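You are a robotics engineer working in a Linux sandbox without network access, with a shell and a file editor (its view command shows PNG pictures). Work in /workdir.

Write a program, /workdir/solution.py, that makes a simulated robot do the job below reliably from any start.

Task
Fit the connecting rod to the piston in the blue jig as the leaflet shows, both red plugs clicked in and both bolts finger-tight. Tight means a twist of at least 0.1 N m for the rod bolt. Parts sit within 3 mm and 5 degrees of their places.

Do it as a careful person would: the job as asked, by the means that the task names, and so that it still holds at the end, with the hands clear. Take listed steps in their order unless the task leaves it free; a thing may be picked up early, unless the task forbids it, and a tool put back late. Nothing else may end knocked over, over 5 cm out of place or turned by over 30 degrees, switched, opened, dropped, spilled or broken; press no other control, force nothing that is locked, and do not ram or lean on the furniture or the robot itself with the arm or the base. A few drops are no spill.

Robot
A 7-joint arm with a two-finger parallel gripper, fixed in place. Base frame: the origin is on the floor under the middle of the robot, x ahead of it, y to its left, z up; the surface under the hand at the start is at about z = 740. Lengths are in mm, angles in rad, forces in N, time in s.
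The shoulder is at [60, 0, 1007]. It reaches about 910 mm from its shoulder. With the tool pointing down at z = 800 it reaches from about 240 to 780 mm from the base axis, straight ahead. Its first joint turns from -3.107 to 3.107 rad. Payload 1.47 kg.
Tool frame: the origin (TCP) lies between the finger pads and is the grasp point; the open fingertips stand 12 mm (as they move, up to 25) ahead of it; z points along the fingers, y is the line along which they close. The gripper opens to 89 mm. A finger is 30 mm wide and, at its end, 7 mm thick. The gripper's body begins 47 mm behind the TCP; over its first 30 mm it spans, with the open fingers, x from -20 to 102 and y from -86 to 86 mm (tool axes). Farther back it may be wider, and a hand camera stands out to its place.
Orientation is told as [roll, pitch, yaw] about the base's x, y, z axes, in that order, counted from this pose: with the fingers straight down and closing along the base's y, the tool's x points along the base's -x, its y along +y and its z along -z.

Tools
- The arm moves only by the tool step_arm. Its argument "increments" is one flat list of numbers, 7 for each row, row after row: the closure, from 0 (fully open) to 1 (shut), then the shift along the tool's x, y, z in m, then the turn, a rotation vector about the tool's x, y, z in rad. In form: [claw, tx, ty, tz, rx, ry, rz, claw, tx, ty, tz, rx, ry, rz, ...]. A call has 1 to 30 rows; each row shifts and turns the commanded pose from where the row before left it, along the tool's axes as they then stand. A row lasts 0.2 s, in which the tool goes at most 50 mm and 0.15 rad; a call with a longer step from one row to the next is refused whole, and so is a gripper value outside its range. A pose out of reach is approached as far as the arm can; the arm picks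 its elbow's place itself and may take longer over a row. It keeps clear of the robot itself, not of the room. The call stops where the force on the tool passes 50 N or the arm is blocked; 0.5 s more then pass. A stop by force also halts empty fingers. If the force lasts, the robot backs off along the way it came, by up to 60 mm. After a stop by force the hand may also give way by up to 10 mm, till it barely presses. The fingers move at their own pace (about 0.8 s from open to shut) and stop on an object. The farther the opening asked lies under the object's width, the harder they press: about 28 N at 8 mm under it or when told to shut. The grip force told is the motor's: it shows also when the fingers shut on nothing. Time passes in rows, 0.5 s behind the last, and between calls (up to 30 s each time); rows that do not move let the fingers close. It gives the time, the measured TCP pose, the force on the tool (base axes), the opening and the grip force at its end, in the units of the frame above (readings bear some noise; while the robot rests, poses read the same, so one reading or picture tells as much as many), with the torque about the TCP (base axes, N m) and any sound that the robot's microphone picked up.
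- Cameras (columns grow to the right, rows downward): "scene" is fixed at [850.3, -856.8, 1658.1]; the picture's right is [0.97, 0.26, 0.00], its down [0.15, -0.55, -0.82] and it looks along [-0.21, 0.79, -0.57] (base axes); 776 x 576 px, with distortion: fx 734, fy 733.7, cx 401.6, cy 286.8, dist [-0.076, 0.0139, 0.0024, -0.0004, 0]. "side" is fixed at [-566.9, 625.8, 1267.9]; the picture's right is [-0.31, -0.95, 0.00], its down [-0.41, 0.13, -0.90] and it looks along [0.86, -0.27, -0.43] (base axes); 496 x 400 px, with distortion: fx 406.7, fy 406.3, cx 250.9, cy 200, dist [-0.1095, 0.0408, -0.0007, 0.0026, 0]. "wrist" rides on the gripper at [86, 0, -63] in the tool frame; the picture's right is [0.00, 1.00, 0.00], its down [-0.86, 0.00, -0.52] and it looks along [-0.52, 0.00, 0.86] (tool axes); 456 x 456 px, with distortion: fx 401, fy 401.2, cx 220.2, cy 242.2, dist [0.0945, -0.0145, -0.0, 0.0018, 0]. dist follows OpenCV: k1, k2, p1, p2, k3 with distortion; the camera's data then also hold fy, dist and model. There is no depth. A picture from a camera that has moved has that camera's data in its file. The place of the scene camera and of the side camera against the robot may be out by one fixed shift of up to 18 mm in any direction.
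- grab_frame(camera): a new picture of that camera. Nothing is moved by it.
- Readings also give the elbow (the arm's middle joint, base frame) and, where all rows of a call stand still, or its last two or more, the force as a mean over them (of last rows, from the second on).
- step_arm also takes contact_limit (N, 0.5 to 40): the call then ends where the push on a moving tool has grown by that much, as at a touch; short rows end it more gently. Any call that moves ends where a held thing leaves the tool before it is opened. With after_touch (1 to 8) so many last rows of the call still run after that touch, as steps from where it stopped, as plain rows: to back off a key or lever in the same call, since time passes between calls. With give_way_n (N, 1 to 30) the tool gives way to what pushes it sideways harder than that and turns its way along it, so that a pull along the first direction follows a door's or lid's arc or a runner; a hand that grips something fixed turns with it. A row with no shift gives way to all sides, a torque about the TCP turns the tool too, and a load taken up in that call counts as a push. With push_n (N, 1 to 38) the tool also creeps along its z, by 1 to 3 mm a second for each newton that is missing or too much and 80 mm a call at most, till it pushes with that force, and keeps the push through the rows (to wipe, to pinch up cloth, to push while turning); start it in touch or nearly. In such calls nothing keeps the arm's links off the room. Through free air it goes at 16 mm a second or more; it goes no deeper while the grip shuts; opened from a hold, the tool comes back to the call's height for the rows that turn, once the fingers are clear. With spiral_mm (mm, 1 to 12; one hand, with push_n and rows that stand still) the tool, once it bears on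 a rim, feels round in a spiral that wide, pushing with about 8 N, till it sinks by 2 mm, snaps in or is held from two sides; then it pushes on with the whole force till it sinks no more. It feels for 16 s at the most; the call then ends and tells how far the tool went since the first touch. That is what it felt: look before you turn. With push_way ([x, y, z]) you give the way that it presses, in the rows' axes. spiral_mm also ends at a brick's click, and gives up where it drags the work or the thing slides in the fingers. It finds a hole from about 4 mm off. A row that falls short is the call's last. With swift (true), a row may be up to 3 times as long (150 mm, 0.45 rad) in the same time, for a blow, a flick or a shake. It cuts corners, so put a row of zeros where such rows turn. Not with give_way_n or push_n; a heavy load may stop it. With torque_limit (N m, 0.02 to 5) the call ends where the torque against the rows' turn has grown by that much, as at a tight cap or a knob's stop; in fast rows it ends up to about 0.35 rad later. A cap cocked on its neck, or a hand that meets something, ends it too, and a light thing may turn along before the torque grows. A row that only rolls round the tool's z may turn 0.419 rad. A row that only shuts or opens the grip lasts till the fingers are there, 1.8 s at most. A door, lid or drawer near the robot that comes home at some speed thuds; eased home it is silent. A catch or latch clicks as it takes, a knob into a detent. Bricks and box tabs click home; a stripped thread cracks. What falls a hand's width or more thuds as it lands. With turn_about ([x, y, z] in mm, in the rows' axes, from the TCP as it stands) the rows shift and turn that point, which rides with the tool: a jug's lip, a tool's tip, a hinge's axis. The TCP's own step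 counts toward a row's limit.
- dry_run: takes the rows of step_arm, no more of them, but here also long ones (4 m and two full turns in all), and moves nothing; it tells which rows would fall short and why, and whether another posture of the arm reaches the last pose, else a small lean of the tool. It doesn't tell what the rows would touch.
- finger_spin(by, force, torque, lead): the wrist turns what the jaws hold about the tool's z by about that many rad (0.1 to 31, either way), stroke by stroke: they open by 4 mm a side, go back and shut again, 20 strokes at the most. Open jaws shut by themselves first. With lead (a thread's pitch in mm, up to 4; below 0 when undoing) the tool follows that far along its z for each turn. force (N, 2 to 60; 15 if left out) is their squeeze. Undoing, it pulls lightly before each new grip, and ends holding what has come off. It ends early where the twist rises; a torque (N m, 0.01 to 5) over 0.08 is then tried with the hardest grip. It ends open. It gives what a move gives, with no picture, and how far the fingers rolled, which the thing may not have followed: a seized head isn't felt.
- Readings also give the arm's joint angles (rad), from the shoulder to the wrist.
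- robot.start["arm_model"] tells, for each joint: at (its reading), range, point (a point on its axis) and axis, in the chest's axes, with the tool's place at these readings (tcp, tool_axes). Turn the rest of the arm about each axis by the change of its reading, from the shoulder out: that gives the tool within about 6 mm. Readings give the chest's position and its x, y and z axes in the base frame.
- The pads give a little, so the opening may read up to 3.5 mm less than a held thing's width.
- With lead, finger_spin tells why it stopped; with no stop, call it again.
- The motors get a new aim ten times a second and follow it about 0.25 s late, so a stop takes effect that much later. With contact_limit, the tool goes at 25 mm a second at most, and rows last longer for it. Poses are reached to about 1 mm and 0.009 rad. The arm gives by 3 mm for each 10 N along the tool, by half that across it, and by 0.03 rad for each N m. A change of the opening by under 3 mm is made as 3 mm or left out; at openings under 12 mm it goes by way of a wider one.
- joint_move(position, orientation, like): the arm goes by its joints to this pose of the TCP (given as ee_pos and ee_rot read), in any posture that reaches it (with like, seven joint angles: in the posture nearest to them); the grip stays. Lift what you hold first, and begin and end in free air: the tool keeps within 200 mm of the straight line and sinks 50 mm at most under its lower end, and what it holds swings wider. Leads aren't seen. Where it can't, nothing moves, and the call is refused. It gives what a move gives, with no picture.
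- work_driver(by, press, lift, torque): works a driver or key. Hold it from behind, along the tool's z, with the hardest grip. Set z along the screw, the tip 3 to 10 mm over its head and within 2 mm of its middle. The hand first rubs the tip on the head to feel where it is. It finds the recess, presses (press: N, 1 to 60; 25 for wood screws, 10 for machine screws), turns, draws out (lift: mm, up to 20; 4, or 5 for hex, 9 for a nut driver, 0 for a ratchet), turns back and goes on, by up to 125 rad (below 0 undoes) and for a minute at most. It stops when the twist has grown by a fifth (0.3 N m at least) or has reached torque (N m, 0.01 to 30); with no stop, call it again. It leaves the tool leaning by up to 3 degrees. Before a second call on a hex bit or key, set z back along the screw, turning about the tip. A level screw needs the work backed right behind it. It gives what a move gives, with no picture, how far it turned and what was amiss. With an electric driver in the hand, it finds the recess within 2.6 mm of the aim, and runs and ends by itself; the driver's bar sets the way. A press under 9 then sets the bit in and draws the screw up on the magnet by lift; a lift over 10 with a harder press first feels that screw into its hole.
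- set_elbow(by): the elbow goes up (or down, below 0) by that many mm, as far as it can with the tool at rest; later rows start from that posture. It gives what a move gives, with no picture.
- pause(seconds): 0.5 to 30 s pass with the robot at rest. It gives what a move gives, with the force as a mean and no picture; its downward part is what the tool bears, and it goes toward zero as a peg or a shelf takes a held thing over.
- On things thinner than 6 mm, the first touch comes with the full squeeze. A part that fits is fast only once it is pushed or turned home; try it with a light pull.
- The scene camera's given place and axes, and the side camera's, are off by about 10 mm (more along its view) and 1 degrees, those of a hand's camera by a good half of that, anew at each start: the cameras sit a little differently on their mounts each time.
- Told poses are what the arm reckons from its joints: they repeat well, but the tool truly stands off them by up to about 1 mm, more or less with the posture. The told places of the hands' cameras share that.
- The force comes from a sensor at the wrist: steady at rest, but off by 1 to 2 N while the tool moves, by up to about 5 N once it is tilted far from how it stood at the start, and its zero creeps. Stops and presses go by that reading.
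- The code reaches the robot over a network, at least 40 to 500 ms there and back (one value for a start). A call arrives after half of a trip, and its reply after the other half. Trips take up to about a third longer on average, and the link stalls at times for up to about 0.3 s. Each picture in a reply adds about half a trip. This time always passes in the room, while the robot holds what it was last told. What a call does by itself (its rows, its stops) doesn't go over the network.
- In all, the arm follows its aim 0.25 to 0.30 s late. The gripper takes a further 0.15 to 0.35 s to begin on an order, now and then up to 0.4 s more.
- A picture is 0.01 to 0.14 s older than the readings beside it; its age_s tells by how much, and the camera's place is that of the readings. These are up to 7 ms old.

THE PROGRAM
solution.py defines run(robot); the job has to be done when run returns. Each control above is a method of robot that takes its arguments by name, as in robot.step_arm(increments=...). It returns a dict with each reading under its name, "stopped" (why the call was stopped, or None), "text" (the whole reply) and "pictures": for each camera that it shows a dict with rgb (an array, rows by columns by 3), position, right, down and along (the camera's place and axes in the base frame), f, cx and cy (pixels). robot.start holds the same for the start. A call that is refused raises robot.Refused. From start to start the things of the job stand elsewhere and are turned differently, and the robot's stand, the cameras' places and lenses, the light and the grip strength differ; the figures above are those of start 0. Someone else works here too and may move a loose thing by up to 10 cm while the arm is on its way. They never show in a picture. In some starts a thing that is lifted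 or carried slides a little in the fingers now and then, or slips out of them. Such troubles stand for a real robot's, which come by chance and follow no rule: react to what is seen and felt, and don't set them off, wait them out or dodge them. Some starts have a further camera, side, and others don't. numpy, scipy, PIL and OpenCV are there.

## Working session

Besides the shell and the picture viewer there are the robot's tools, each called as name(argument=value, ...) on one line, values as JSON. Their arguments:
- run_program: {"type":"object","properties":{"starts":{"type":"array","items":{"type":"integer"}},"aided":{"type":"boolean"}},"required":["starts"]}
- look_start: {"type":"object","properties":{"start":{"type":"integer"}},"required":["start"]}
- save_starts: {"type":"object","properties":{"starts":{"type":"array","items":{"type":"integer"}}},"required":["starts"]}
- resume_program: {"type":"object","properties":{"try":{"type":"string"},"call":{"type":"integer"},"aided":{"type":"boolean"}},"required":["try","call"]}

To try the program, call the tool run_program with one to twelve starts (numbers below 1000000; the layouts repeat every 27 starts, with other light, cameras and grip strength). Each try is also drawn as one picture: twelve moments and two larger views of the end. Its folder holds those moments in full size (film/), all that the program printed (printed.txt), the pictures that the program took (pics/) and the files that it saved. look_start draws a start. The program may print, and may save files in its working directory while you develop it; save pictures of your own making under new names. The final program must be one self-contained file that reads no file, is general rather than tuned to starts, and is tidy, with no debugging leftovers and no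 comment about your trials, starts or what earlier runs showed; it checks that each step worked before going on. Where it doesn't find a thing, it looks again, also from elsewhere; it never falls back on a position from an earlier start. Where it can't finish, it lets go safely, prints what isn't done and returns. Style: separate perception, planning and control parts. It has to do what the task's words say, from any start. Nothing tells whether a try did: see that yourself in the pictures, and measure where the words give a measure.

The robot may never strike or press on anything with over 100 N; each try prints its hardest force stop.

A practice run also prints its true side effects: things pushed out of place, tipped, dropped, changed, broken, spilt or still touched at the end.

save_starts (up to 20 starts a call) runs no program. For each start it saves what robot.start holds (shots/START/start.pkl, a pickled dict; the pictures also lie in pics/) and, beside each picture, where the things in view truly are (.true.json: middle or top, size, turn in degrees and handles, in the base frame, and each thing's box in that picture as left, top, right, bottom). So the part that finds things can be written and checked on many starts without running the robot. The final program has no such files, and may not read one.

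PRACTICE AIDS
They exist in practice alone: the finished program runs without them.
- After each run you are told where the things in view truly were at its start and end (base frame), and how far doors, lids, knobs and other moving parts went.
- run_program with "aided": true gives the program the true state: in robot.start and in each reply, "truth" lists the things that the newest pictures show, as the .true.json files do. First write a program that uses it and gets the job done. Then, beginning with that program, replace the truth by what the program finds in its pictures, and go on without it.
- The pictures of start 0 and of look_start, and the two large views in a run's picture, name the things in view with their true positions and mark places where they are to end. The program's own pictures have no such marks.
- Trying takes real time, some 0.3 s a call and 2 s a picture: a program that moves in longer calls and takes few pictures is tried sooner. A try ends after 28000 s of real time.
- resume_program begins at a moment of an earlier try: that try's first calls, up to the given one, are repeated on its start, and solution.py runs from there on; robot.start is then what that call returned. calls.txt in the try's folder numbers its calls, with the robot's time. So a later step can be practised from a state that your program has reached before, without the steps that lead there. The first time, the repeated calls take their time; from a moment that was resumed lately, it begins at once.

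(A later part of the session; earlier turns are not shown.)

```bash
cd /workdir; cat src/d1_view.py src/p1_kin.py src/p2_room.py src/p3_route.py
```

```text
# ======================================================================================
# Perception
# ======================================================================================

class View:
    """One picture, with its lens and the place of its camera."""

    def __init__(self, picture, tool=None, opening=None):
        self.rgb = picture["rgb"]
        self.focal = np.array([picture["f"], picture.get("fy", picture["f"])])
        self.centre = np.array([picture["cx"], picture["cy"]])
        self.dist = np.array(picture.get("dist", np.zeros(5)), float)
        self.size = np.array(self.rgb.shape[1::-1])
        axes = np.array([picture["right"], picture["down"], picture["along"]]).T
        self.told = pose(picture["position"], Rotation.from_matrix(axes).as_matrix())
        self.T = self.told
        self.tool, self.opening = tool, opening
        self._gradients = None

    @property
    def position(self):
        return self.T[:3, 3]

    @property
    def gradients(self):
        if self._gradients is None:
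            smooth = cv2.GaussianBlur(self.rgb.astype(np.float32), (0, 0), 0.7)
            self._gradients = [cv2.Scharr(smooth, -1, *d, scale=1 / 32) for d in ((1, 0), (0, 1))]
        return self._gradients

    def pixels(self, local):
        """Pixels of points that are given in the camera's frame."""
        flat = np.clip(local[..., :2] / np.maximum(local[..., 2:], 1.0), -1.3, 1.3)
        x, y = flat[..., 0], flat[..., 1]
        k1, k2, p1, p2 = self.dist[:4]
        rr = x * x + y * y
        gain = 1 + rr * (k1 + rr * k2)
        bent = np.stack([x * gain + 2 * p1 * x * y + p2 * (rr + 2 * x * x),
                         y * gain + 2 * p2 * x * y + p1 * (rr + 2 * y * y)], -1)
        return bent * self.focal + self.centre

    def project(self, points):
        return self.pixels(apply(inv(self.T), points))

    def within(self, uv, border=2):
        return np.all((uv >= border) & (uv <= self.size - 1 - border), axis=-1)

    def rays(self, uv):
        uv = np.asarray(uv, float)
        flat = cv2.undistortPoints(((uv - self.centre) / self.focal).reshape(-1, 1, 2), np.eye(3), self.dist)
        return np.insert(flat.reshape(uv.shape), 2, 1, axis=-1) @ self.T[:3, :3].T

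    def on_level(self, uv, z):
        rays = self.rays(uv)
        return self.position + rays * (z - self.position[2]) / np.minimum(rays[..., 2:], -1e-3)

    def silhouette(self, bodies):
        mask = np.zeros(self.rgb.shape[:2], np.uint8)
        for body in bodies:
            local = apply(inv(self.T) @ body.T, body.mesh.triangles)
            local = local[(local[..., 2] > 5).all(1) & (np.linalg.det(local) < 0)]
            for corners in np.round(self.pixels(local) * 8).astype(np.int32):
                cv2.fillConvexPoly(mask, corners, 1, shift=3)
        return mask > 0

    def hidden(self, points, bodies, slack=0.8):
        """Which of the points lie behind one of the bodies."""
        rays = points - self.position
        hidden = np.zeros(len(points), bool)
        ranges = np.linalg.norm(rays, axis=1)
        for body in bodies:
            middle = apply(body.T, body.mesh.middle) - self.position
            nearest = np.clip(rays @ middle / ranges ** 2, 0, 1)[:, None] * rays
            near = np.flatnonzero(~hidden & (np.linalg.norm(nearest - middle, axis=1) < body.mesh.radius))
            if not len(near):
                continue
            eye = apply(inv(body.T), self.position)
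            corners = body.mesh.triangles - eye
            corners = corners[np.sum(corners[:, 0] * body.mesh.normals, axis=1) < 0]
            walls = np.cross(np.roll(corners, -1, axis=1), corners)
            volume = np.sum(walls[:, 0] * corners[:, 2], axis=1).astype(np.float32)
            local = (rays[near] @ body.T[:3, :3]).astype(np.float32)
            a, b, c = (local @ walls[:, i].T.astype(np.float32) for i in range(3))
            reach = (1 - slack / ranges[near, None]).astype(np.float32)
            hidden[near] = ((a > 0) & (b > 0) & (c > 0) & (volume < (a + b + c) * reach)).any(1)
        return hidden


def sample(image, uv):
    """Values of the image at the pixels uv, which have two leading axes."""
    return cv2.remap(image, uv.astype(np.float32), None, cv2.INTER_LINEAR, borderMode=cv2.BORDER_REPLICATE)


class Outline:
    """The edge points of a body that a view shows, and the picture's edges near each."""

    def __init__(self, view, body, others=()):
        mesh = body.mesh
        eye = apply(inv(body.T), view.position)
        faces = np.sum(mesh.sides * (eye - mesh.points), axis=2) > 0
        index = np.flatnonzero((faces[0] != faces[1]) | (mesh.sharp & faces[0]))
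        to_camera = inv(view.T) @ body.T
        index = index[view.within(view.pixels(apply(to_camera, mesh.points[index])), 3)]
        index = index[~view.hidden(apply(body.T, mesh.points[index]), [*others, body])]
        self.view, self.index = view, index
        self.contour = (faces[0] != faces[1])[index]
        self.points = apply(body.T, mesh.points[index])
        local = apply(to_camera, mesh.points[index])
        self.uv = view.pixels(local)
        slopes = np.stack([view.pixels(local + 0.01 * d) - self.uv for d in view.T[:3, :3]], 2) / 0.01
        along = np.einsum("nij,nj->ni", slopes, mesh.tangents[index] @ body.T[:3, :3].T)
        self.weights = np.minimum(np.linalg.norm(along, axis=1) * mesh.lengths[index], 12) / 4
        self.normals = unit(along[:, ::-1] * [1, -1])
        self.pull = np.einsum("ni,nij->nj", self.normals, slopes)

    def search(self, reach, keep=4):
        """Offsets along the normals and strengths (0 to 1) of the best edges within reach."""
        if not len(self.uv):
            return np.zeros((0, keep)), np.zeros((0, keep))
        steps = np.arange(-math.ceil(reach) - 1, math.ceil(reach) + 2)
        uv = self.uv[:, None] + steps[:, None] * self.normals[:, None]
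        gx, gy = (sample(g, uv) for g in self.view.gradients)
        nx, ny = self.normals.T[:, :, None, None]
        across = np.linalg.norm(gx * nx + gy * ny, axis=2)
        along = np.linalg.norm(gx * ny - gy * nx, axis=2)[:, 1:-1]
        before, peak, after = across[:, :-2], across[:, 1:-1], across[:, 2:]
        offsets = steps[1:-1] + 0.5 * (after - before) / np.maximum(2 * peak - before - after, 1e-3)
        clear = np.maximum(peak - 1.5 * along - 1.0, 0) * ((peak > before) & (peak >= after))
        best = np.argsort(-clear, axis=1)[:, :keep]
        clear = np.take_along_axis(clear, best, 1)
        return np.where(clear > 0, np.take_along_axis(offsets, best, 1), 99.0), clear / (clear + 6)

    def jacobian(self, pivot):
        """Pixels along the normals for each shift of the body and each turn about pivot."""
        return np.column_stack([self.pull, np.cross(self.points - pivot, self.pull)])


def settle(J, offsets, strengths, weights, stiffness, bias, reach):
    """The step that lays most edge points on edges, matched softly and ever more strictly.

    stiffness and bias give the prior: the cost of a step s is s' stiffness s / 2 + bias' s.
    """
    step = np.zeros(J.shape[1])
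    for sigma in np.geomspace(max(reach / 2, 0.8), 0.6, 9):
        misses = offsets - (J @ step)[:, None]
        odds = strengths * np.exp(-0.5 * (misses / sigma) ** 2)
        odds *= (weights / (odds.sum(1) + 0.25))[:, None] / sigma ** 2
        information = J.T @ (J * odds.sum(1)[:, None])
        step = np.linalg.solve(information + stiffness, J.T @ (odds * offsets).sum(1) - bias)
    return step, information


# ======================================================================================
# Planning
# ======================================================================================

class Kinematics:
    """Forward and inverse kinematics of the arm, for many postures at once."""

    ABOVE_LOW = np.array([0.1, 0.1, 0.1, 0.6, 0.2, 0.2, 0.25])
    BELOW_HIGH = np.array([0.1, 0.1, 0.1, 0.15, 0.2, 0.2, 0.25])

    def __init__(self, start):
        model = start["arm_model"]
        chest = pose(start["chest position"], np.array(start["chest axes"]).T)
        self.zero = np.array(model["at"])
        self.points = apply(chest, model["point"])
        self.axes = unit(np.array(model["axis"]) @ chest[:3, :3].T)
        axes = Rotation.from_matrix(np.array(model["tool_axes"]).T).as_matrix()
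        self.tool = chest @ pose(model["tcp"], axes)
        self.low, self.high = np.array(model["range"]).T
        self.shoulder = self.points[1]
        self.cross = np.array([np.cross(np.eye(3), a) for a in self.axes])

    def forward(self, q):
        """Tool poses, and a point and the axis of each joint."""
        q = np.atleast_2d(q) - self.zero
        n = len(q)
        R, t = np.tile(np.eye(3), (n, 1, 1)), np.zeros((n, 3))
        points, axes = np.empty((n, 7, 3)), np.empty((n, 7, 3))
        for i, K in enumerate(self.cross):
            points[:, i], axes[:, i] = R @ self.points[i] + t, R @ self.axes[i]
            s, c = np.sin(q[:, i, None, None]), np.cos(q[:, i, None, None])
            R = R @ (np.eye(3) + s * K + (1 - c) * (K @ K))
            t = points[:, i] - R @ self.points[i]
        T = np.tile(np.eye(4), (n, 1, 1))
        T[:, :3, :3], T[:, :3, 3] = R @ self.tool[:3, :3], R @ self.tool[:3, 3] + t
        return T, points, axes

    def refine(self, goals, q, rounds=25):
        """Postures near q that reach the goals, joint 3 held; and whether they do."""
        q = np.array(q, float)
        free = [0, 1, 3, 4, 5, 6]
        error = np.zeros((len(q), 6))
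        busy = np.arange(len(q))
        for _ in range(rounds):
            T, points, axes = self.forward(q[busy])
            G = goals[busy]
            error[busy, :3] = (G[:, :3, 3] - T[:, :3, 3]) / 300
            error[busy, 3:] = rotvec(G[:, :3, :3] @ T[:, :3, :3].transpose(0, 2, 1))
            J = np.concatenate([np.cross(axes, T[:, None, :3, 3] - points) / 300, axes], 2)[:, free]
            step = np.linalg.solve(J @ J.transpose(0, 2, 1) + 4e-4 * np.eye(6),
                                   J @ error[busy, :, None])[..., 0]
            step /= np.maximum(1, np.abs(step).max(1, keepdims=True) / 0.5)
            q[busy[:, None], free] += step
            q[:, 3] = np.maximum(q[:, 3], self.low[3] + self.ABOVE_LOW[3] - 0.02)
            busy = busy[np.abs(error[busy]).max(1) > 3e-4]
            if not len(busy):
                break
        return q, np.abs(error).max(1) < 1e-3

    def within_limits(self, q):
        return np.all((q > self.low + self.ABOVE_LOW) & (q < self.high - self.BELOW_HIGH), axis=-1)

    def solve(self, goals, swing=0.0, bend=1.4):
        """Elbow-up postures for the goals, with joint 3 at swing; and which of them are valid."""
        goals = np.asarray(goals).reshape(-1, 4, 4)
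        wrist = goals[:, :3, 3] - 250 * goals[:, :3, 2] - self.shoulder
        q = np.tile([0.0, 0.35, swing, 1.35, 0.0, bend, 0.0], (len(goals), 1))
        q[:, 0] = np.arctan2(wrist[:, 1], wrist[:, 0]) - 0.7 * swing
        T = self.forward(q)[0]
        D = T[:, :3, :3].transpose(0, 2, 1) @ goals[:, :3, :3]
        q[:, 6] = np.arctan2(D[:, 1, 0] - D[:, 0, 1], D[:, 0, 0] + D[:, 1, 1])
        q, reached = self.refine(goals, q)
        q[:, [0, 4, 6]] = (q[:, [0, 4, 6]] + np.pi) % (2 * np.pi) - np.pi
        return q, reached & self.within_limits(q)

    def in_reach(self, goals):
        wrist = goals[:, :3, 3] - 247 * goals[:, :3, 2]
        return np.linalg.norm(wrist - self.shoulder, axis=1) < 730

    @staticmethod
    def strain(q):
        """A cost for postures that are near a limit, stretched, folded or at the wrist's dead point."""
        def over(value, limit):
            return np.maximum(value - limit, 0)

        _, _, swing, elbow, roll, bend, twirl = q.T
        return (0.4 * np.abs(swing) + 2 * over(elbow, 2.55) + 2 * over(0.95, elbow) + 0.4 * over(np.abs(roll), 1.2)
                + 3 * over(0.45, np.abs(bend)) + 0.3 * (bend < 0) + 1.5 * over(np.abs(twirl), 2.1))


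class Balls:
    """A cluster of balls that stands for a piece of the robot, or for what it carries."""

    def __init__(self, *sets):
        self.centres = np.concatenate([centres for _, centres in sets])
        self.radii = np.concatenate([np.full(len(centres), float(radius)) for radius, centres in sets])
        self.middle = (self.centres.min(0) + self.centres.max(0)) / 2
        self.bound = np.max(np.linalg.norm(self.centres - self.middle, axis=1) + self.radii)

    def clearance(self, poses, bodies, cap):
        """Least distance, up to cap, of the cluster from the bodies at each of the poses."""
        least = np.full(len(poses), float(cap))
        middles = poses[:, :3, :3] @ self.middle + poses[:, :3, 3]
        for body in bodies:
            reach = self.bound + cap
            near = np.flatnonzero((least > -1) & (body.mesh.distance(apply(inv(body.T), middles), reach + 1) < reach))
            for index in np.array_split(near, 1 + len(near) // 2000) if len(near) else ():
                local = inv(body.T) @ poses[index]
                points = self.centres @ local[:, :3, :3].transpose(0, 2, 1) + local[:, None, :3, 3]
                found = body.mesh.distance(points, self.radii.max() + cap) - self.radii
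                least[index] = np.minimum(least[index], found.min(1))
        return least


def both_sides(points):
    return np.concatenate([points, points * [1, -1, 1]])


@functools.lru_cache(None)
def blades(opening):
    """The thin ends of the fingers, which have to go close to things."""
    half, tip = opening / 2, fingertip(opening)
    points = grid(span(-15.4, 15.4, 3.85), (half, half + 3.7, half + 7.4), tip - span(0, 16, 4))
    skin = (np.abs(points[:, 0]) > 15) | (np.abs(points[:, 1] - half - 3.7) > 1) | (points[:, 2] > tip - 1)
    return Balls((0, both_sides(points[skin])),
                 (6, both_sides(grid((-10.5, -3.5, 3.5, 10.5), [half + 6.5], tip - span(22, 43, 7)))))


@functools.lru_cache(None)
def bulk(opening):
    """The rest of the hand: knuckles, body, camera and wrist."""
    half, tip = opening / 2, fingertip(opening)
    link = math.asin((half - 9) / 55) + rad(24.4)
    knuckle = np.array([0, 29.5 + 55.5 * math.sin(link), -93 + 55.5 * math.cos(link)])
    links = np.concatenate([np.linspace(end, knuckle, 5) for end in ([0, 35, -91], [0, half + 22, tip - 61])])
    return [Balls((10, both_sides(links)), (10, both_sides(grid((-6, 6), [half + 11], [tip - 50])))),
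            Balls((13, grid((-9, 9), span(-38, 38, 19), [-59])), (28, grid([0], (-24, 0, 24), [-90])),
                  (37, grid([0], (-12, 12), [-125])), (14, grid([-43], (-6, 6), (-90, -108)))),
            Balls((20, grid([90], (-10, 0, 10), [-82])), (12, np.linspace([45, 0, -121], [75, 0, -98], 3))),
            Balls((44, grid([0], [0], span(-215, -165, 25))), (55, grid([0], [0], [-245])))]


def load_of(kind, hold):
    """A part that is held with the tool at `hold` in its own frame."""
    return Balls((0, apply(inv(hold), kind.skin)))


class Space:
    """Tells how clear of a set of bodies the robot stays."""

    def __init__(self, kinematics, bodies):
        self.kinematics = kinematics
        self.bodies = [*bodies, Body(PEDESTAL, np.eye(4))]

    def of_bulk(self, poses, opening, cap):
        least = np.full(len(poses), float(cap))
        for balls in bulk(opening):
            index = np.flatnonzero(least > 0)
            found = balls.clearance(poses[index], [*self.bodies, Body(TRUNK, np.eye(4))], cap)
            least[index] = np.minimum(least[index], found)
        return least

    def of_blades(self, poses, opening, cap):
        return blades(opening).clearance(poses, self.bodies, cap)

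    def of_arm(self, q, cap):
        _, joints, _ = self.kinematics.forward(q)
        elbow, wrist, neck = joints[:, 3], joints[:, 5], joints[:, 6]
        shares = np.linspace(0, 1, 6)[:, None, None]
        centres = np.concatenate([elbow + shares * (wrist - elbow), [(wrist + neck) / 2]])
        radii = np.array([105, 95, 85, 75, 70, 70, 65])[:, None]
        found = [body.mesh.distance(apply(inv(body.T), centres), 105 + cap) - radii for body in self.bodies]
        found.append(TRUNK.distance(centres[3:], 105 + cap) - radii[3:])
        return np.minimum(np.concatenate(found).min(0), cap)

    def margins(self, q, opening, load=None, poses=None, cap=15):
        """Least clearance of the whole robot and its load in each of the postures."""
        poses = self.kinematics.forward(q)[0] if poses is None else poses
        found = [self.of_bulk(poses, opening, cap + 2) - 2, self.of_blades(poses, opening, cap), self.of_arm(q, cap)]
        if load is not None:
            found.append(load.clearance(poses, self.bodies, cap))
        return np.min(found, axis=0)

    def postures(self, goals):
        """The easiest free posture for each tool pose, and its cost, which is infinite without one."""
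        best, costs = np.zeros((len(goals), 7)), np.full(len(goals), np.inf)
        index = np.flatnonzero(self.kinematics.in_reach(goals))
        for swing, bend in ((0, 1.4), (0, -0.7), (0.7, 1.0), (-0.7, 1.0)):
            if not len(index):
                break
            q, reached = self.kinematics.solve(goals[index], swing, bend)
            room = self.of_arm(q, 25)
            cost = np.where(reached & (room > 12), self.kinematics.strain(q) + 0.02 * (25 - room), np.inf)
            better = cost < costs[index]
            best[index[better]], costs[index[better]] = q[better], cost[better]
            index = index[(costs[index] > 0.5) & (q[:, 3] > 0.9)]
        return best, costs

    def line(self, q, start, end, opening, load=None):
        """The posture at the end of a straight move from posture q, or None if it is not free."""
        count = 2 + int(np.linalg.norm(end[:3, 3] - start[:3, 3]) / 7)
        poses = np.array([between(start, end, s) for s in np.linspace(0, 1, count)])
        path, reached = self.kinematics.refine(poses, np.tile(q, (count, 1)))
        if not reached.all() or not self.kinematics.within_limits(path[1:]).all():
            return None
        if np.abs(np.diff(path, axis=0)).max() > 0.15:
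            return None
        margins = self.margins(path, opening, load, poses, cap=3)
        return path[-1] if margins.min() > min(0.5, margins[0] - 0.3) else None


class Router:
    """Finds ways between postures: straight out of a tight place, by the joints through free air."""

    AIR = 11.0
    EFFORT = np.array([1.0, 1.0, 0.6, 0.8, 0.5, 0.6, 0.25])

    def __init__(self, space, opening, load):
        self.space, self.opening, self.load = space, opening, load
        self.kinematics = space.kinematics

    def exits(self, q, T):
        """Poses and postures in free air that a straight move leads to."""
        homeward = unit((self.kinematics.shoulder - T[:3, 3]) * [1, 1, 0])
        found = []
        for way in (Z, -T[:3, 2], unit(Z + homeward), unit(0.3 * Z + homeward)):
            here, posture = T, q
            for length in (40, 100, 180, 270):
                there = shifted(T, way * length)
                here, posture = there, self.space.line(posture, here, there, self.opening, self.load)
                if posture is None:
                    break
                if self.space.margins(posture[None], self.opening, self.load)[0] > self.AIR:
                    found.append((there, posture))
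        return found

    def is_free(self, a, b):
        count = 2 + int(np.sum(np.abs(b - a) * self.EFFORT) / 0.02)
        return self.space.margins(np.linspace(a, b, count), self.opening, self.load).min() > self.AIR - 1

    @staticmethod
    def hubs(a, b):
        return [np.array([face, lean, 0, elbow, 0, np.pi + lean - elbow, (a[6] + b[6]) / 2])
                for face in np.linspace(a[0] + 0.7 * a[2], b[0] + 0.7 * b[2], 3)
                for lean, elbow in ((-0.3, 1.95), (-0.1, 1.65), (0.2, 1.5))]

    def route(self, start, start_pose, goal, goal_pose):
        """Legs (tool pose, posture, whether straight) from start to goal, or None."""
        if self.is_free(start, goal):
            return [(goal_pose, goal, False)]
        outs, ins = self.exits(start, start_pose), self.exits(goal, goal_pose)
        hubs = [(self.kinematics.forward(q)[0][0], q) for q in self.hubs(start, goal)]
        nodes = [(start_pose, start), (goal_pose, goal), *outs, *ins, *hubs]
        q = np.array([posture for _, posture in nodes])
        cost = np.abs(q[:, None] - q) @ self.EFFORT + 0.4
        straight = {(0, 2 + i) for i in range(len(outs))} | {(2 + len(outs) + i, 1) for i in range(len(ins))}
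        free = set(straight)
        for end in (0, 1):
            if self.space.margins(q[end][None], self.opening, self.load)[0] < self.AIR - 1:
                for edge in itertools.permutations(range(len(nodes)), 2):
                    if end in edge and edge not in straight:
                        cost[edge] = np.inf
        cost[0, 1] = np.inf
        while True:
            lengths, before = csgraph.dijkstra(cost, indices=0, return_predecessors=True)
            if not np.isfinite(lengths[1]):
                return None
            path = [1]
            while path[0] != 0:
                path.insert(0, before[path[0]])
            for edge in zip(path, path[1:]):
                if edge not in free and not self.is_free(q[edge[0]], q[edge[1]]):
                    cost[edge] = np.inf
                    break
                free.add(edge)
            else:
                return [(*nodes[j], (i, j) in straight) for i, j in zip(path, path[1:])]
```

```bash
cd /workdir; cat src/p4_grasp.py src/p5_seats.py devlib.py mk.sh truthlib.py t7.py
```

```text
class Holds:
    """Poses of the tool in a part's frame, with the jaws' width and a cost for each."""

    def __init__(self, T, width, cost=0.0, family=0):
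        self.T = np.asarray(T, float).reshape(-1, 4, 4)
        self.width, self.cost, self.family = (np.broadcast_to(v, len(self.T)) for v in (width, cost, family))

    def __len__(self):
        return len(self.T)

    def __getitem__(self, index):
        return Holds(self.T[index], self.width[index], self.cost[index], self.family[index])

    def best_of_each_family(self, costs, count):
        order = np.argsort(costs)
        order = order[np.isfinite(costs[order])]
        return np.array([i for f in np.unique(self.family) for i in order[self.family[order] == f][:count]], int)


@functools.lru_cache(None)
def holds_of(kind):
    """All the holds that the grips of a kind of part allow."""
    found = []
    families = [(grip, tilt, side) for grip in kind.grips for tilt in grip.tilts for side in (1, -1)]
    for family, (grip, tilt, side) in enumerate(families):
        R = frame_from(turn(grip.across * tilt) @ grip.toward, side * grip.across)
        slide, depth = grid(grip.slides, grip.depths).T[:, :, None]
        slide = slide * side
        sideways, _, ahead = ((grip.contacts - grip.anchor) @ R).T
        inside = np.minimum(np.minimum(14.5 - np.abs(sideways - slide), depth - 1 - ahead), 34 + ahead - depth)
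        cover = np.clip(inside / 2, 0, 1)
        share = cover.sum(1) / grip.need
        off_middle = np.abs((cover * (sideways - slide)).sum(1)) / np.maximum(cover.sum(1), 1e-6)
        off_anchor = np.abs((cover * sideways).sum(1)) / np.maximum(cover.sum(1), 1e-6)
        cost = grip.cost + 2.5 * np.maximum(1 - share, 0) + 0.02 * off_middle + grip.centring * off_anchor
        poses = np.array([pose(grip.anchor + R @ [s, 0, d - fingertip(grip.width)], R)
                          for s, d in zip(slide[:, 0], depth[:, 0])])
        loose = blades(grip.width + 1.6).clearance(poses, [Body(kind.mesh, np.eye(4))], 1) > 0.1
        found += [(poses[i], grip.width, cost[i], family) for i in np.flatnonzero(loose & (share > 0.4))]
    return Holds(*map(np.array, zip(*found)))


class Seat:
    """Where a part is to go, or lies: its pose, the way it goes in, and over what length.

    Each option is a gap short of the pose at which the jaws may let go, how much wider
    than the part they then stand, and a cost.
    """

    def __init__(self, kind, T, way=-Z, run=40.0, options=((0, 13, 0), (0, 7, 0.7)), steepest=rad(66)):
        self.kind, self.T, self.way, self.run = kind, T, way, run
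        self.options, self.steepest = options, steepest

    def short(self, gap):
        return shifted(self.T, -self.way * gap)


class Visit:
    """How the hand comes to a seat and leaves it.

    `tool` is its pose at the seat, `loaded` the pose clear of the seat with the part,
    `empty` that without it; each has its posture.
    """

    def __init__(self, hold, width, opening, gap, tool, loaded, empty):
        self.hold, self.width, self.opening, self.gap = hold, width, opening, gap
        (self.tool, self.q), (self.loaded, self.loaded_q), (self.empty, self.empty_q) = tool, loaded, empty


class Station:
    """What each of the holds costs at a seat, in each of the part's like poses."""

    def __init__(self, space, seat, holds, alike=None):
        self.space, self.seat, self.holds = space, seat, holds
        self.alike = seat.kind.alike if alike is None else alike
        poses = (seat.T @ self.alike @ holds.T[:, None]).reshape(-1, 4, 4)
        widths = np.repeat(holds.width, len(self.alike))
        tilt = np.arccos(np.clip(-poses[:, 2, 2], -1, 1))
        cost, self.option = np.full(len(poses), np.inf), np.zeros(len(poses), int)
        possible = (tilt < seat.steepest) & space.kinematics.in_reach(poses)
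        for width in np.unique(widths):
            for number, (gap, spread, extra) in enumerate(seat.options):
                index = np.flatnonzero(possible & (widths == width) & (cost > extra + 0.3))
                found = extra + self._crowding(poses[index], gap, width, width + spread)
                better = found < cost[index]
                cost[index[better]], self.option[index[better]] = found[better], number
        poses[:, :3, 3] -= np.array(seat.options)[self.option, :1] * seat.way
        index = np.flatnonzero(np.isfinite(cost))
        self.q = np.zeros((len(poses), 7))
        self.q[index], strain = space.postures(poses[index])
        cost[index] += strain
        cost += 0.6 * tilt + 0.35 * tilt ** 2 + 0.6 * np.abs(poses[:, 2, 1])
        self.poses, self.cost = poses, cost.reshape(len(holds), len(self.alike))

    def _crowding(self, poses, gap, width, opening):
        poses = poses.copy()
        poses[:, :3, 3] -= gap * self.seat.way
        cost = np.zeros(len(poses))
        checks = ((self.space.of_blades, opening, 0.6, 2.5, 0.2), (self.space.of_bulk, opening, 3, 10, 0.07),
                  (self.space.of_blades, width, 0.6, 2.5, 0.2))
        for clearance, jaws, least, ample, weight in checks:
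            index = np.flatnonzero(np.isfinite(cost))
            found = clearance(poses[index], float(jaws), ample)
            cost[index] += np.where(found > least, weight * (ample - found), np.inf)
        return cost

    @property
    def least(self):
        return self.cost.min(1)

    def visit(self, h):
        """The cheapest visit with hold h; None if its way in or out is barred, and then it is struck off."""
        variant = int(np.argmin(self.cost[h]))
        i = h * len(self.alike) + variant
        seat, tool, q, width = self.seat, self.poses[i], self.q[i], float(self.holds.width[h])
        gap, spread, _ = seat.options[self.option[i]]
        loaded = shifted(tool, -seat.way * max(seat.run - gap, 5))
        loaded_q = self.space.line(q, tool, loaded, width)
        if loaded_q is not None:
            beside = Space(self.space.kinematics, [*self.space.bodies, Body(seat.kind.mesh, seat.short(gap))])
            for way in (-tool[:3, 2], -seat.way, Z):
                empty = shifted(tool, way * 45)
                empty_q = (beside if spread else self.space).line(q, tool, empty, width + spread)
                if empty_q is not None:
                    return Visit(self.alike[variant] @ self.holds.T[h], width, width + spread, gap,
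                                 (tool, q), (loaded, loaded_q), (empty, empty_q))
        self.cost[h, variant] = np.inf
        return None


def cheapest(stations, extra):
    """The least cost of one hold at all the stations, and its visit to each; or infinity and None."""
    for _ in range(120):
        total = extra + sum(station.least for station in stations)
        h = int(np.argmin(total))
        if not np.isfinite(total[h]):
            break
        visits = [station.visit(h) for station in stations]
        if all(visits):
            return total[h], visits
    return np.inf, None


def upright(part):
    """The part's pose, turned about its own axis, if it has one, till its x points up or ahead."""
    if not part.kind.lathed:
        return part.T
    axis = part.T[:3, 2]
    return pose(part.T[:3, 3], frame_from(axis, np.cross(axis, Z) if abs(axis[2]) < 0.9 else Y))


def clear_spots(space, jig, radius):
    """Places on the bench, the roomiest first, where a part can be set down to take it anew."""
    spots = apply(jig, grid(span(-320, 560, 20), span(BENCH[0, 1] + 45, BENCH[1, 1] - 70, 15), [0]))
    things = [body for body in space.bodies if body.mesh is not ROOM]

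    def room_at(height, cap):
        return np.min([body.mesh.distance(apply(inv(body.T), spots + Z * height), cap) for body in things], axis=0)

    reach = np.linalg.norm((spots - space.kinematics.shoulder)[:, :2], axis=1)
    from_wall = WALL - apply(inv(jig), spots)[:, 1]
    merit = room_at(15, 70) / 70 + np.minimum(room_at(130, 170), from_wall) / 170 - np.abs(reach - 470) / 250
    merit[room_at(8, 80) < radius + 10] = -np.inf
    while np.isfinite(merit.max()):
        spot = spots[np.argmax(merit)]
        yield spot
        merit[np.linalg.norm(spots - spot, axis=1) < 90] = -np.inf


def plan_transfer(space, jig, source, seat, regrasp_cost):
    """The visit that picks a part up, and the seat to bring it to: its own, or one on the bench
    from which it can be taken in a better way. None if there is no way."""
    kind, holds = seat.kind, holds_of(seat.kind)
    pick, place = Station(space, source, holds), Station(space, seat, holds)
    best, visits = cheapest([pick, place], holds.cost)
    plan = visits and (visits[0], seat)
    to_pick, to_place = holds.cost + pick.least, holds.cost + place.least
    floor = regrasp_cost + 0.5 * to_pick.min() + to_place.min()
    if not kind.rests or not floor < best:
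        return plan
    first, second = holds.best_of_each_family(to_pick, 3), holds.best_of_each_family(to_place, 4)
    for spot in itertools.islice(clear_spots(space, jig, kind.mesh.radius), 4):
        for rest, yaw in itertools.product(kind.rests, span(0, 330, 30)):
            if yaw and kind.lathed and abs(rest[2, 2]) > 0.99:
                continue
            T = pose(spot, jig[:3, :3] @ turn(Z * rad(yaw))) @ rest
            stage = Seat(kind, shifted(T, (spot - apply(T, kind.mesh.middle)) * [1, 1, 0]))
            there = Station(space, stage, holds[first])
            if not np.isfinite(there.least.min()):
                continue
            onward = Station(space, stage, holds[second])
            rest_cost = regrasp_cost + np.min(onward.least + to_place[second])
            if rest_cost + 0.5 * np.min(there.least + to_pick[first]) < best:
                cost, visits = cheapest([Station(space, source, holds[first]), there], holds.cost[first])
                if rest_cost + 0.5 * cost < best:
                    best, plan = rest_cost + 0.5 * cost, (visits[0], stage)
        if best < floor + 2:
            break
    return plan


def assembly(jig):
    """The seats of all parts in the leaflet's order, each with its name."""
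    def at(x, y, z, turned=np.eye(4)):
        return jig @ pose((x, y, z)) @ turned

    def letting_go(gaps, cost_per_mm):
        return [(gap, spread, gap * cost_per_mm + extra) for gap in gaps for spread, extra in ((8, 0), (4, 0.4))]

    right, level_tool = jig[:3, 0], rad(92)
    holes = (("rear", BOLT_SPAN), ("front", -BOLT_SPAN))
    return {
        "rod": Seat(ROD, at(0, 0, SPLIT_HEIGHT), -Z, 155, letting_go([0], 0)),
        "pin": Seat(PIN, at(0, 0, PIN_HEIGHT, Z_TO_X), right, 80, letting_go([27, 32, 37, 42], 0.04)),
        "left plug": Seat(PLUG, at(-PISTON_FLAT, 0, PIN_HEIGHT, Z_TO_X), right, 32, letting_go([0], 0), level_tool),
        "right plug": Seat(PLUG, at(PISTON_FLAT, 0, PIN_HEIGHT, HALF_TURN @ Z_TO_X), -right, 31,
                           letting_go([0], 0), level_tool),
        **{f"{side} sleeve": Seat(SLEEVE, at(0, y, SPLIT_HEIGHT), -Z, 22, letting_go([0, 1.5, 3], 0.2), rad(50))
           for side, y in holes},
        "lower shell": Seat(SHELL, at(0, 0, SPLIT_HEIGHT, UPSIDE_DOWN), -Z, 42, letting_go([3, 4.5, 6], 0.15)),
        "core": Seat(CORE, at(0, 0, SPLIT_HEIGHT, Z_TO_X), -Z, 42, letting_go([0], 0)),
        "upper shell": Seat(SHELL, at(0, 0, SPLIT_HEIGHT), -Z, 40, letting_go([4.5, 6, 7.5, 9], 0.15)),
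        "cap": Seat(CAP, at(0, 0, SPLIT_HEIGHT), -Z, 40, letting_go([0, 1.5, 3], 0.25)),
        **{f"{side} bolt": Seat(BOLT, at(0, y, SPLIT_HEIGHT + CAP_BOSS), -Z, 48, letting_go([8, 13, 18, 23], 0.03),
                                level_tool) for side, y in holes},
    }


import pickle
class Dev:
    def __init__(s,robot):
        s.r=robot; s.K=Kinematics(robot.start); s.up(robot.start); s.claw=0.; s.shots=[]
    def up(s,d):
        s.d=d; s.T=pose(d['ee_pos'],Rotation.from_euler('xyz',d['ee_rot']).as_matrix()@TOOL_DOWN); s.q=np.array(d['joint angles']); return d
    def rows(s,G,step=45,ang=.14,A=None):
        A=s.T if A is None else A
        dp=G[:3,3]-A[:3,3]; rv=rotvec(A[:3,:3].T@G[:3,:3])
        n=max(1,math.ceil(np.linalg.norm(dp)/step),math.ceil(np.linalg.norm(rv)/ang))
        out=[];Rc=A[:3,:3]
        for i in range(n):
            out.append([s.claw,*(Rc.T@dp/n/1000),*(rv/n)]); Rc=Rc@turn(rv/n)
        return out
    def go(s,G,step=45,**kw):
        rows=s.rows(G,step)
        for i in range(0,len(rows),30):
            d=s.up(s.r.step_arm(increments=[float(x) for r in rows[i:i+30] for x in r],**kw))
            if d['stopped']: break
        return d
    def jump(s,G):
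        q,ok=s.K.solve(G)
        if not ok[0]: print('no ik',q[0].round(2)); return None
        t=s.d['clock']
        try:
            d=s.up(s.r.joint_move(position=G[:3,3].tolist(),orientation=Rotation.from_matrix(G[:3,:3]@TOOL_DOWN).as_euler('xyz').tolist(),like=q[0].tolist()))
        except s.r.Refused as e:
            print('refused',e); return None
        print('jump',np.round(gap(s.T,G),3),(s.q-q[0]).round(2),round(d['clock']-t,1),d['stopped'])
        return d
    def grip(s,opening):
        s.claw=float(np.clip(1-opening/88.8,0,1)); return s.up(s.r.step_arm(increments=[s.claw,0,0,0,0,0,0]))
    def snap(s,cam='wrist',tag=None):
        d=s.r.grab_frame(camera=cam); d['pose']=s.d; d['tag']=tag; s.shots.append(d); return d
    def save(s,name='shots.pkl'):
        pickle.dump(s.shots,open(name,'wb'))
MOUNT=pose([86.4,0,-63.4],np.array([[0,1,0],[-.857,0,-.5153],[-.5153,0,.857]]).T)
MOUNT[:3,:3]=Rotation.from_matrix(MOUNT[:3,:3]).as_matrix()
def viewpose(t,az,tilt,dist):
    """camera looks toward azimuth az; tool tilted by tilt (positive: camera looks more level)"""
    R=turn(Z*az)@turn(-Y*tilt)@TOOL_DOWN
    C=R@MOUNT[:3,:3]
    return pose(np.asarray(t)-C[:,2]*dist-R@MOUNT[:3,3],R)

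LOG=open('log.txt','w')
np.set_printoptions(precision=2,suppress=True,linewidth=170)
def L(*a): print(*a,file=LOG,flush=True)
J=pose([484.76,-39.05,740.8],turn(-Z*np.pi/2))
def rep(s,tag,full=False):
    d=s.d; L(tag,'p',apply(inv(J),s.T[:3,3]),'F',np.array(d['contact_force'])@J[:3,:3],'M',np.array(d['moment'])@J[:3,:3],'op',d['opening'],d['grip_force'],'t',round(d['clock'],1),(d['stopped'] or '')[:70],{k:v for k,v in d.items() if not k.startswith('stop') and k not in('stopped','text','clock','ee_pos','ee_rot','contact_force','moment','opening','grip_force','joint angles','elbow','pictures','truth') and not k.startswith('chest') and not k.startswith('joints allow')})
    if full: L('   ',d['text'])
def down(F,p,az=90,tilt=0,lean=0):
    """tool over p (frame F); camera on the side az (deg, in F); tilt: tool's back leans to the camera side"""
    return F@pose(p,turn(Z*rad(az+180))@turn(-Y*rad(tilt))@turn(X*rad(lean))@TOOL_DOWN)
def still(s,n=3,**kw): return s.up(s.r.step_arm(increments=[s.claw,0,0,0,0,0,0]*n,**kw))
START4={'arm_model': {'at': [-1.65789, -0.80634, 0.89326, 1.99386, 0.60493, 1.6989, 2.28376], 'range': [[-3.05433, 3.05433], [-2.02458, 2.05949], [-3.05433, 3.05433], [-0.05236, 3.15905], [-3.05433, 3.05433], [-1.65806, 3.10669], [-3.05433, 3.05433]], 'point': [[60.0, 0.0, 0.0], [60.0, 0.0, 0.0], [78.4, 210.7, 202.8], [117.2, 184.4, 226.5], [366.9, -37.9, 333.8], [366.9, -37.9, 333.8], [416.7, -95.4, 236.9]], 'axis': [[0.0, 0.0, 1.0], [0.9962, -0.087, 0.0], [0.0628, 0.7191, 0.6921], [0.6714, 0.4827, -0.5624], [0.6475, -0.7512, 0.1284], [0.7573, 0.6531, 0.0019], [0.0018, 0.0008, -1.0]], 'slides': [False, False, False, False, False, False, False], 'tcp': [417.0, -95.3, 87.1], 'tool_axes': [[-1.0, 0.0013, -0.0018], [0.0013, 1.0, 0.0008], [0.0018, 0.0008, -1.0]]},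 'chest position': [-0.2, -0.1, 1007.2], 'chest axes': [[1.0, 0.0004, 0.0], [-0.0004, 1.0, 0.0], [0.0, 0.0, 1.0]]}
class Dev(Dev):
    def __init__(s,robot,claw=0.):
        s.r=robot; s.K=Kinematics(robot.start if 'arm_model' in robot.start else START4); s.claw=claw; s.shots=[]
        s.up(robot.start if 'ee_pos' in robot.start else robot.pause(seconds=.5))
    def jump(s,G):
        q,ok=s.K.solve(G,getattr(s,'swing',0),getattr(s,'bend',1.4)); L('   q',q[0])
        if not ok[0]: raise Exception('no ik %s'%q[0].round(2))
        q0=s.q; n=math.ceil(np.abs(q[0]-q0).max()/1.2)
        for i in range(1,n+1):
            qi=q0+(q[0]-q0)*i/n; T=G if i==n else s.K.forward(qi)[0][0]
            d=s.up(s.r.joint_move(position=T[:3,3].tolist(),orientation=Rotation.from_matrix(T[:3,:3]@TOOL_DOWN).as_euler('xyz').tolist(),like=qi.tolist()))
        return d
    def fine(s,G,n=4):
        for i in range(n):
            e=gap(s.T,G); 
            if e[0]<.2 and e[1]<.003: break
            s.go(G)
        L('   fine',i,np.round(gap(s.T,G),3))
class Dev(Dev):
    def __init__(s,*a,**k):
        super().__init__(*a,**k); s.aim=s.T
    def jump(s,G):
        d=super().jump(G); s.aim=G; return d
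    def go(s,G,step=45,**kw):
        A=s.aim; rows=s.rows(G,step,A=A); s.aim=G
        for i in range(0,len(rows),30):
            d=s.up(s.r.step_arm(increments=[float(x) for r in rows[i:i+30] for x in r],**kw))
            if d['stopped']:
                u=unit(G[:3,3]-A[:3,3])
                s.aim=s.T if 'measured one' in d['stopped'] else shifted(G,u*np.dot(s.T[:3,3]-G[:3,3],u)); break
        return d
    def by(s,d,step=45,**kw): return s.go(shifted(s.aim,J[:3,:3]@np.array(d,float)),step,**kw)
    def err(s): L('   err',(s.T[:3,3]-s.aim[:3,3])@J[:3,:3],rotvec(s.T[:3,:3]@s.aim[:3,:3].T)@J[:3,:3]*1000)
    def trace(s,d,n,tag,stop=40):
        for i in range(n):
            s.by(d); F=np.array(s.d['contact_force'])@J[:3,:3]
            L('  ',tag,apply(inv(J),s.aim[:3,3]),apply(inv(J),s.T[:3,3]),F,s.d['opening'],s.d.get('sound',''),s.d.get('heard',''),[l for l in s.d['text'].split('\n') if 'click' in l or 'sound' in l],(s.d['stopped'] or '')[:50])
            if s.d['stopped'] or -F@unit(d)>stop: break
    def pick(s,G,op,up=230):
        s.jump(shifted(G,Z*up)); s.grip(op); s.go(shifted(G,Z*30),contact_limit=None) if 0 else s.go(shifted(G,Z*30),step=30); s.go(G,step=3,contact_limit=6); rep(s,'at')
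        s.grip(0); rep(s,'gripped'); s.snap(tag='g'); H=s.T; s.by([0,0,20],5); s.by([0,0,up-20],30); s.snap(tag='h'); return H
def told(x,y,z,yaw): return pose([x-.8,y+.3,z+.8],turn(Z*rad(yaw)))
cat src/a_geom.py src/p1_kin.py devlib.py $1 > solution.py
def from_truth(things):
    """fixtures and parts from a truth list (development only)"""
    fixed={}; parts=[]
    p=[t for t in things if t['name']=='bare piston'][0]; jig=pose([*p['centre'][:2],740],turn(Z*rad(round(p['yaw']/45)*45)))
    for t in things:
        n=t['name']; c=np.array(t['centre'],float); R=turn(Z*rad(t['yaw'])); tl=t.get('tilt',0)
        def P(kind,R): parts.append(Part(kind,pose(c-R@kind.mesh.middle,R)))
        if n=='connecting rod':
            P(ROD,R); fixed['stand']=Body(STAND,pose([c[0],c[1],740],R))
        elif n=='rod bearing cap': P(CAP,R)
        elif n=='gudgeon pin': P(PIN,R@Z_TO_X[:3,:3])
        elif n=='bearing shell': P(SHELL,R@UPSIDE_DOWN[:3,:3] if tl<90 else R)
        elif n=='yellow transit core': P(CORE,R@Z_TO_X[:3,:3] if t['foot_top_z'][1]-t['foot_top_z'][0]>45 or 1 else R)
        elif n=='dowel sleeve': P(SLEEVE,R@turn(Y*rad(tl)))
        elif n=='red pin plug': P(PLUG,R@turn(Y*rad(tl)) if (R@X)@(jig[:3,3]-c)>0 else R@turn(-Y*rad(tl)))
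        elif n=='rod bolt': P(BOLT,R@turn(Y*rad(tl)))
        elif n=='rod leaflet': fixed['leaflet']=Body(LEAFLET,pose([c[0],c[1],740],R))
    for q in parts:
        if q.kind is PLUG:
            a=heading(q.T[:3,2]); left=apply(inv(jig),q.T[:3,3])[0]<0
            T=pose([*q.T[:2,3],740],turn(Z*a))
            if left: fixed['wide']=Body(WIDE_BOARD,T@pose([0,20,0]))
            else: fixed['narrow']=Body(NARROW_BOARD,T@HALF_TURN@pose([0,90,0]))
    for t in things:
        for k,m in (('wide',WIDE_BOARD),('narrow',NARROW_BOARD)):
            if t['name'].startswith(k): fixed[k]=Body(m,pose([*t['centre'][:2],740],turn(Z*rad(t['yaw']))))
    fixed.setdefault('leaflet',Body(LEAFLET,jig@pose([-545,0,0])))
    fixed.update(jig=Body(JIG,jig),piston=Body(PISTON,jig),room=Body(ROOM,jig))
    return jig,fixed,parts
import time,json,pickle,sys
exec(''.join(open('src/%s.py'%n).read() for n in ('a_geom','b_mesh','c_models','p1_kin','p2_room','p3_route','p4_grasp','p5_seats'))+open('truthlib.py').read())
np.set_printoptions(precision=2,suppress=True,linewidth=170)
t=time.time(); print([(k.name,len(holds_of(k))) for k in (ROD,PIN,PLUG,SLEEVE,SHELL,CORE,CAP,BOLT)],time.time()-t)
def desc(T,jig):
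    L=inv(jig)@T; return 'tilt %2.0f lean %3.0f cam %4.0f'%(np.degrees(np.arccos(-L[2,2])),np.degrees(np.arcsin(L[2,1])),np.degrees(heading(L[:3,0])))
for st in map(int,sys.argv[1:]):
    K=Kinematics(pickle.load(open(f'shots/{st}/start.pkl','rb'))); jig,fixed,parts=from_truth(json.load(open(f'shots/{st}/pics/000_scene.true.json'))['things']); done=[]
    print('START',st)
    for name,seat in assembly(jig).items():
        c=[p for p in parts if p.kind is seat.kind]
        if seat.kind is SHELL: c=[p for p in c if p.T[2,2]*seat.T[2,2]>0]
        if seat.kind is PLUG: c=[p for p in c if p.T[:3,2]@seat.T[:3,2]>0]
        if c:
            part=c[0]; parts.remove(part); space=Space(K,[*fixed.values(),*parts,*done])
            for k in range(3):
                t=time.time(); src=Seat(part.kind,upright(part),run=165 if part.kind is ROD else 40)
                plan=plan_transfer(space,jig,src,seat,1.5)
                if not plan: print('  ',name,apply(inv(jig),part.T[:3,3]).round(),'NO PLAN',round(time.time()-t,1)); break
                v,s=plan; c0=Station(space,src,Holds(v.hold,v.width)).least[0]; c,w=cheapest([Station(space,s,Holds(v.hold,v.width))],0); w=w[0]
                t1=time.time()-t; t=time.time(); r=Router(space,v.width,load_of(part.kind,v.hold)).route(v.loaded_q,v.loaded,w.loaded_q,w.loaded)
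                print('   %-12s'%name,apply(inv(jig),part.T[:3,3]).round()[:2],'pick %.1f'%c0,desc(v.tool,jig),'op',round(v.opening-v.width),'|','put %.1f'%c,desc(w.tool,jig),'gap',w.gap,'' if s is seat else 'STAGE %s'%apply(inv(jig),s.T[:3,3]).round(),'t %.1f %.1f'%(t1,time.time()-t),r and ''.join('L' if l[2] else 'J' for l in r))
                if s is seat: break
                part=Part(part.kind,s.T)
        done.append(Part(seat.kind,seat.T))
```

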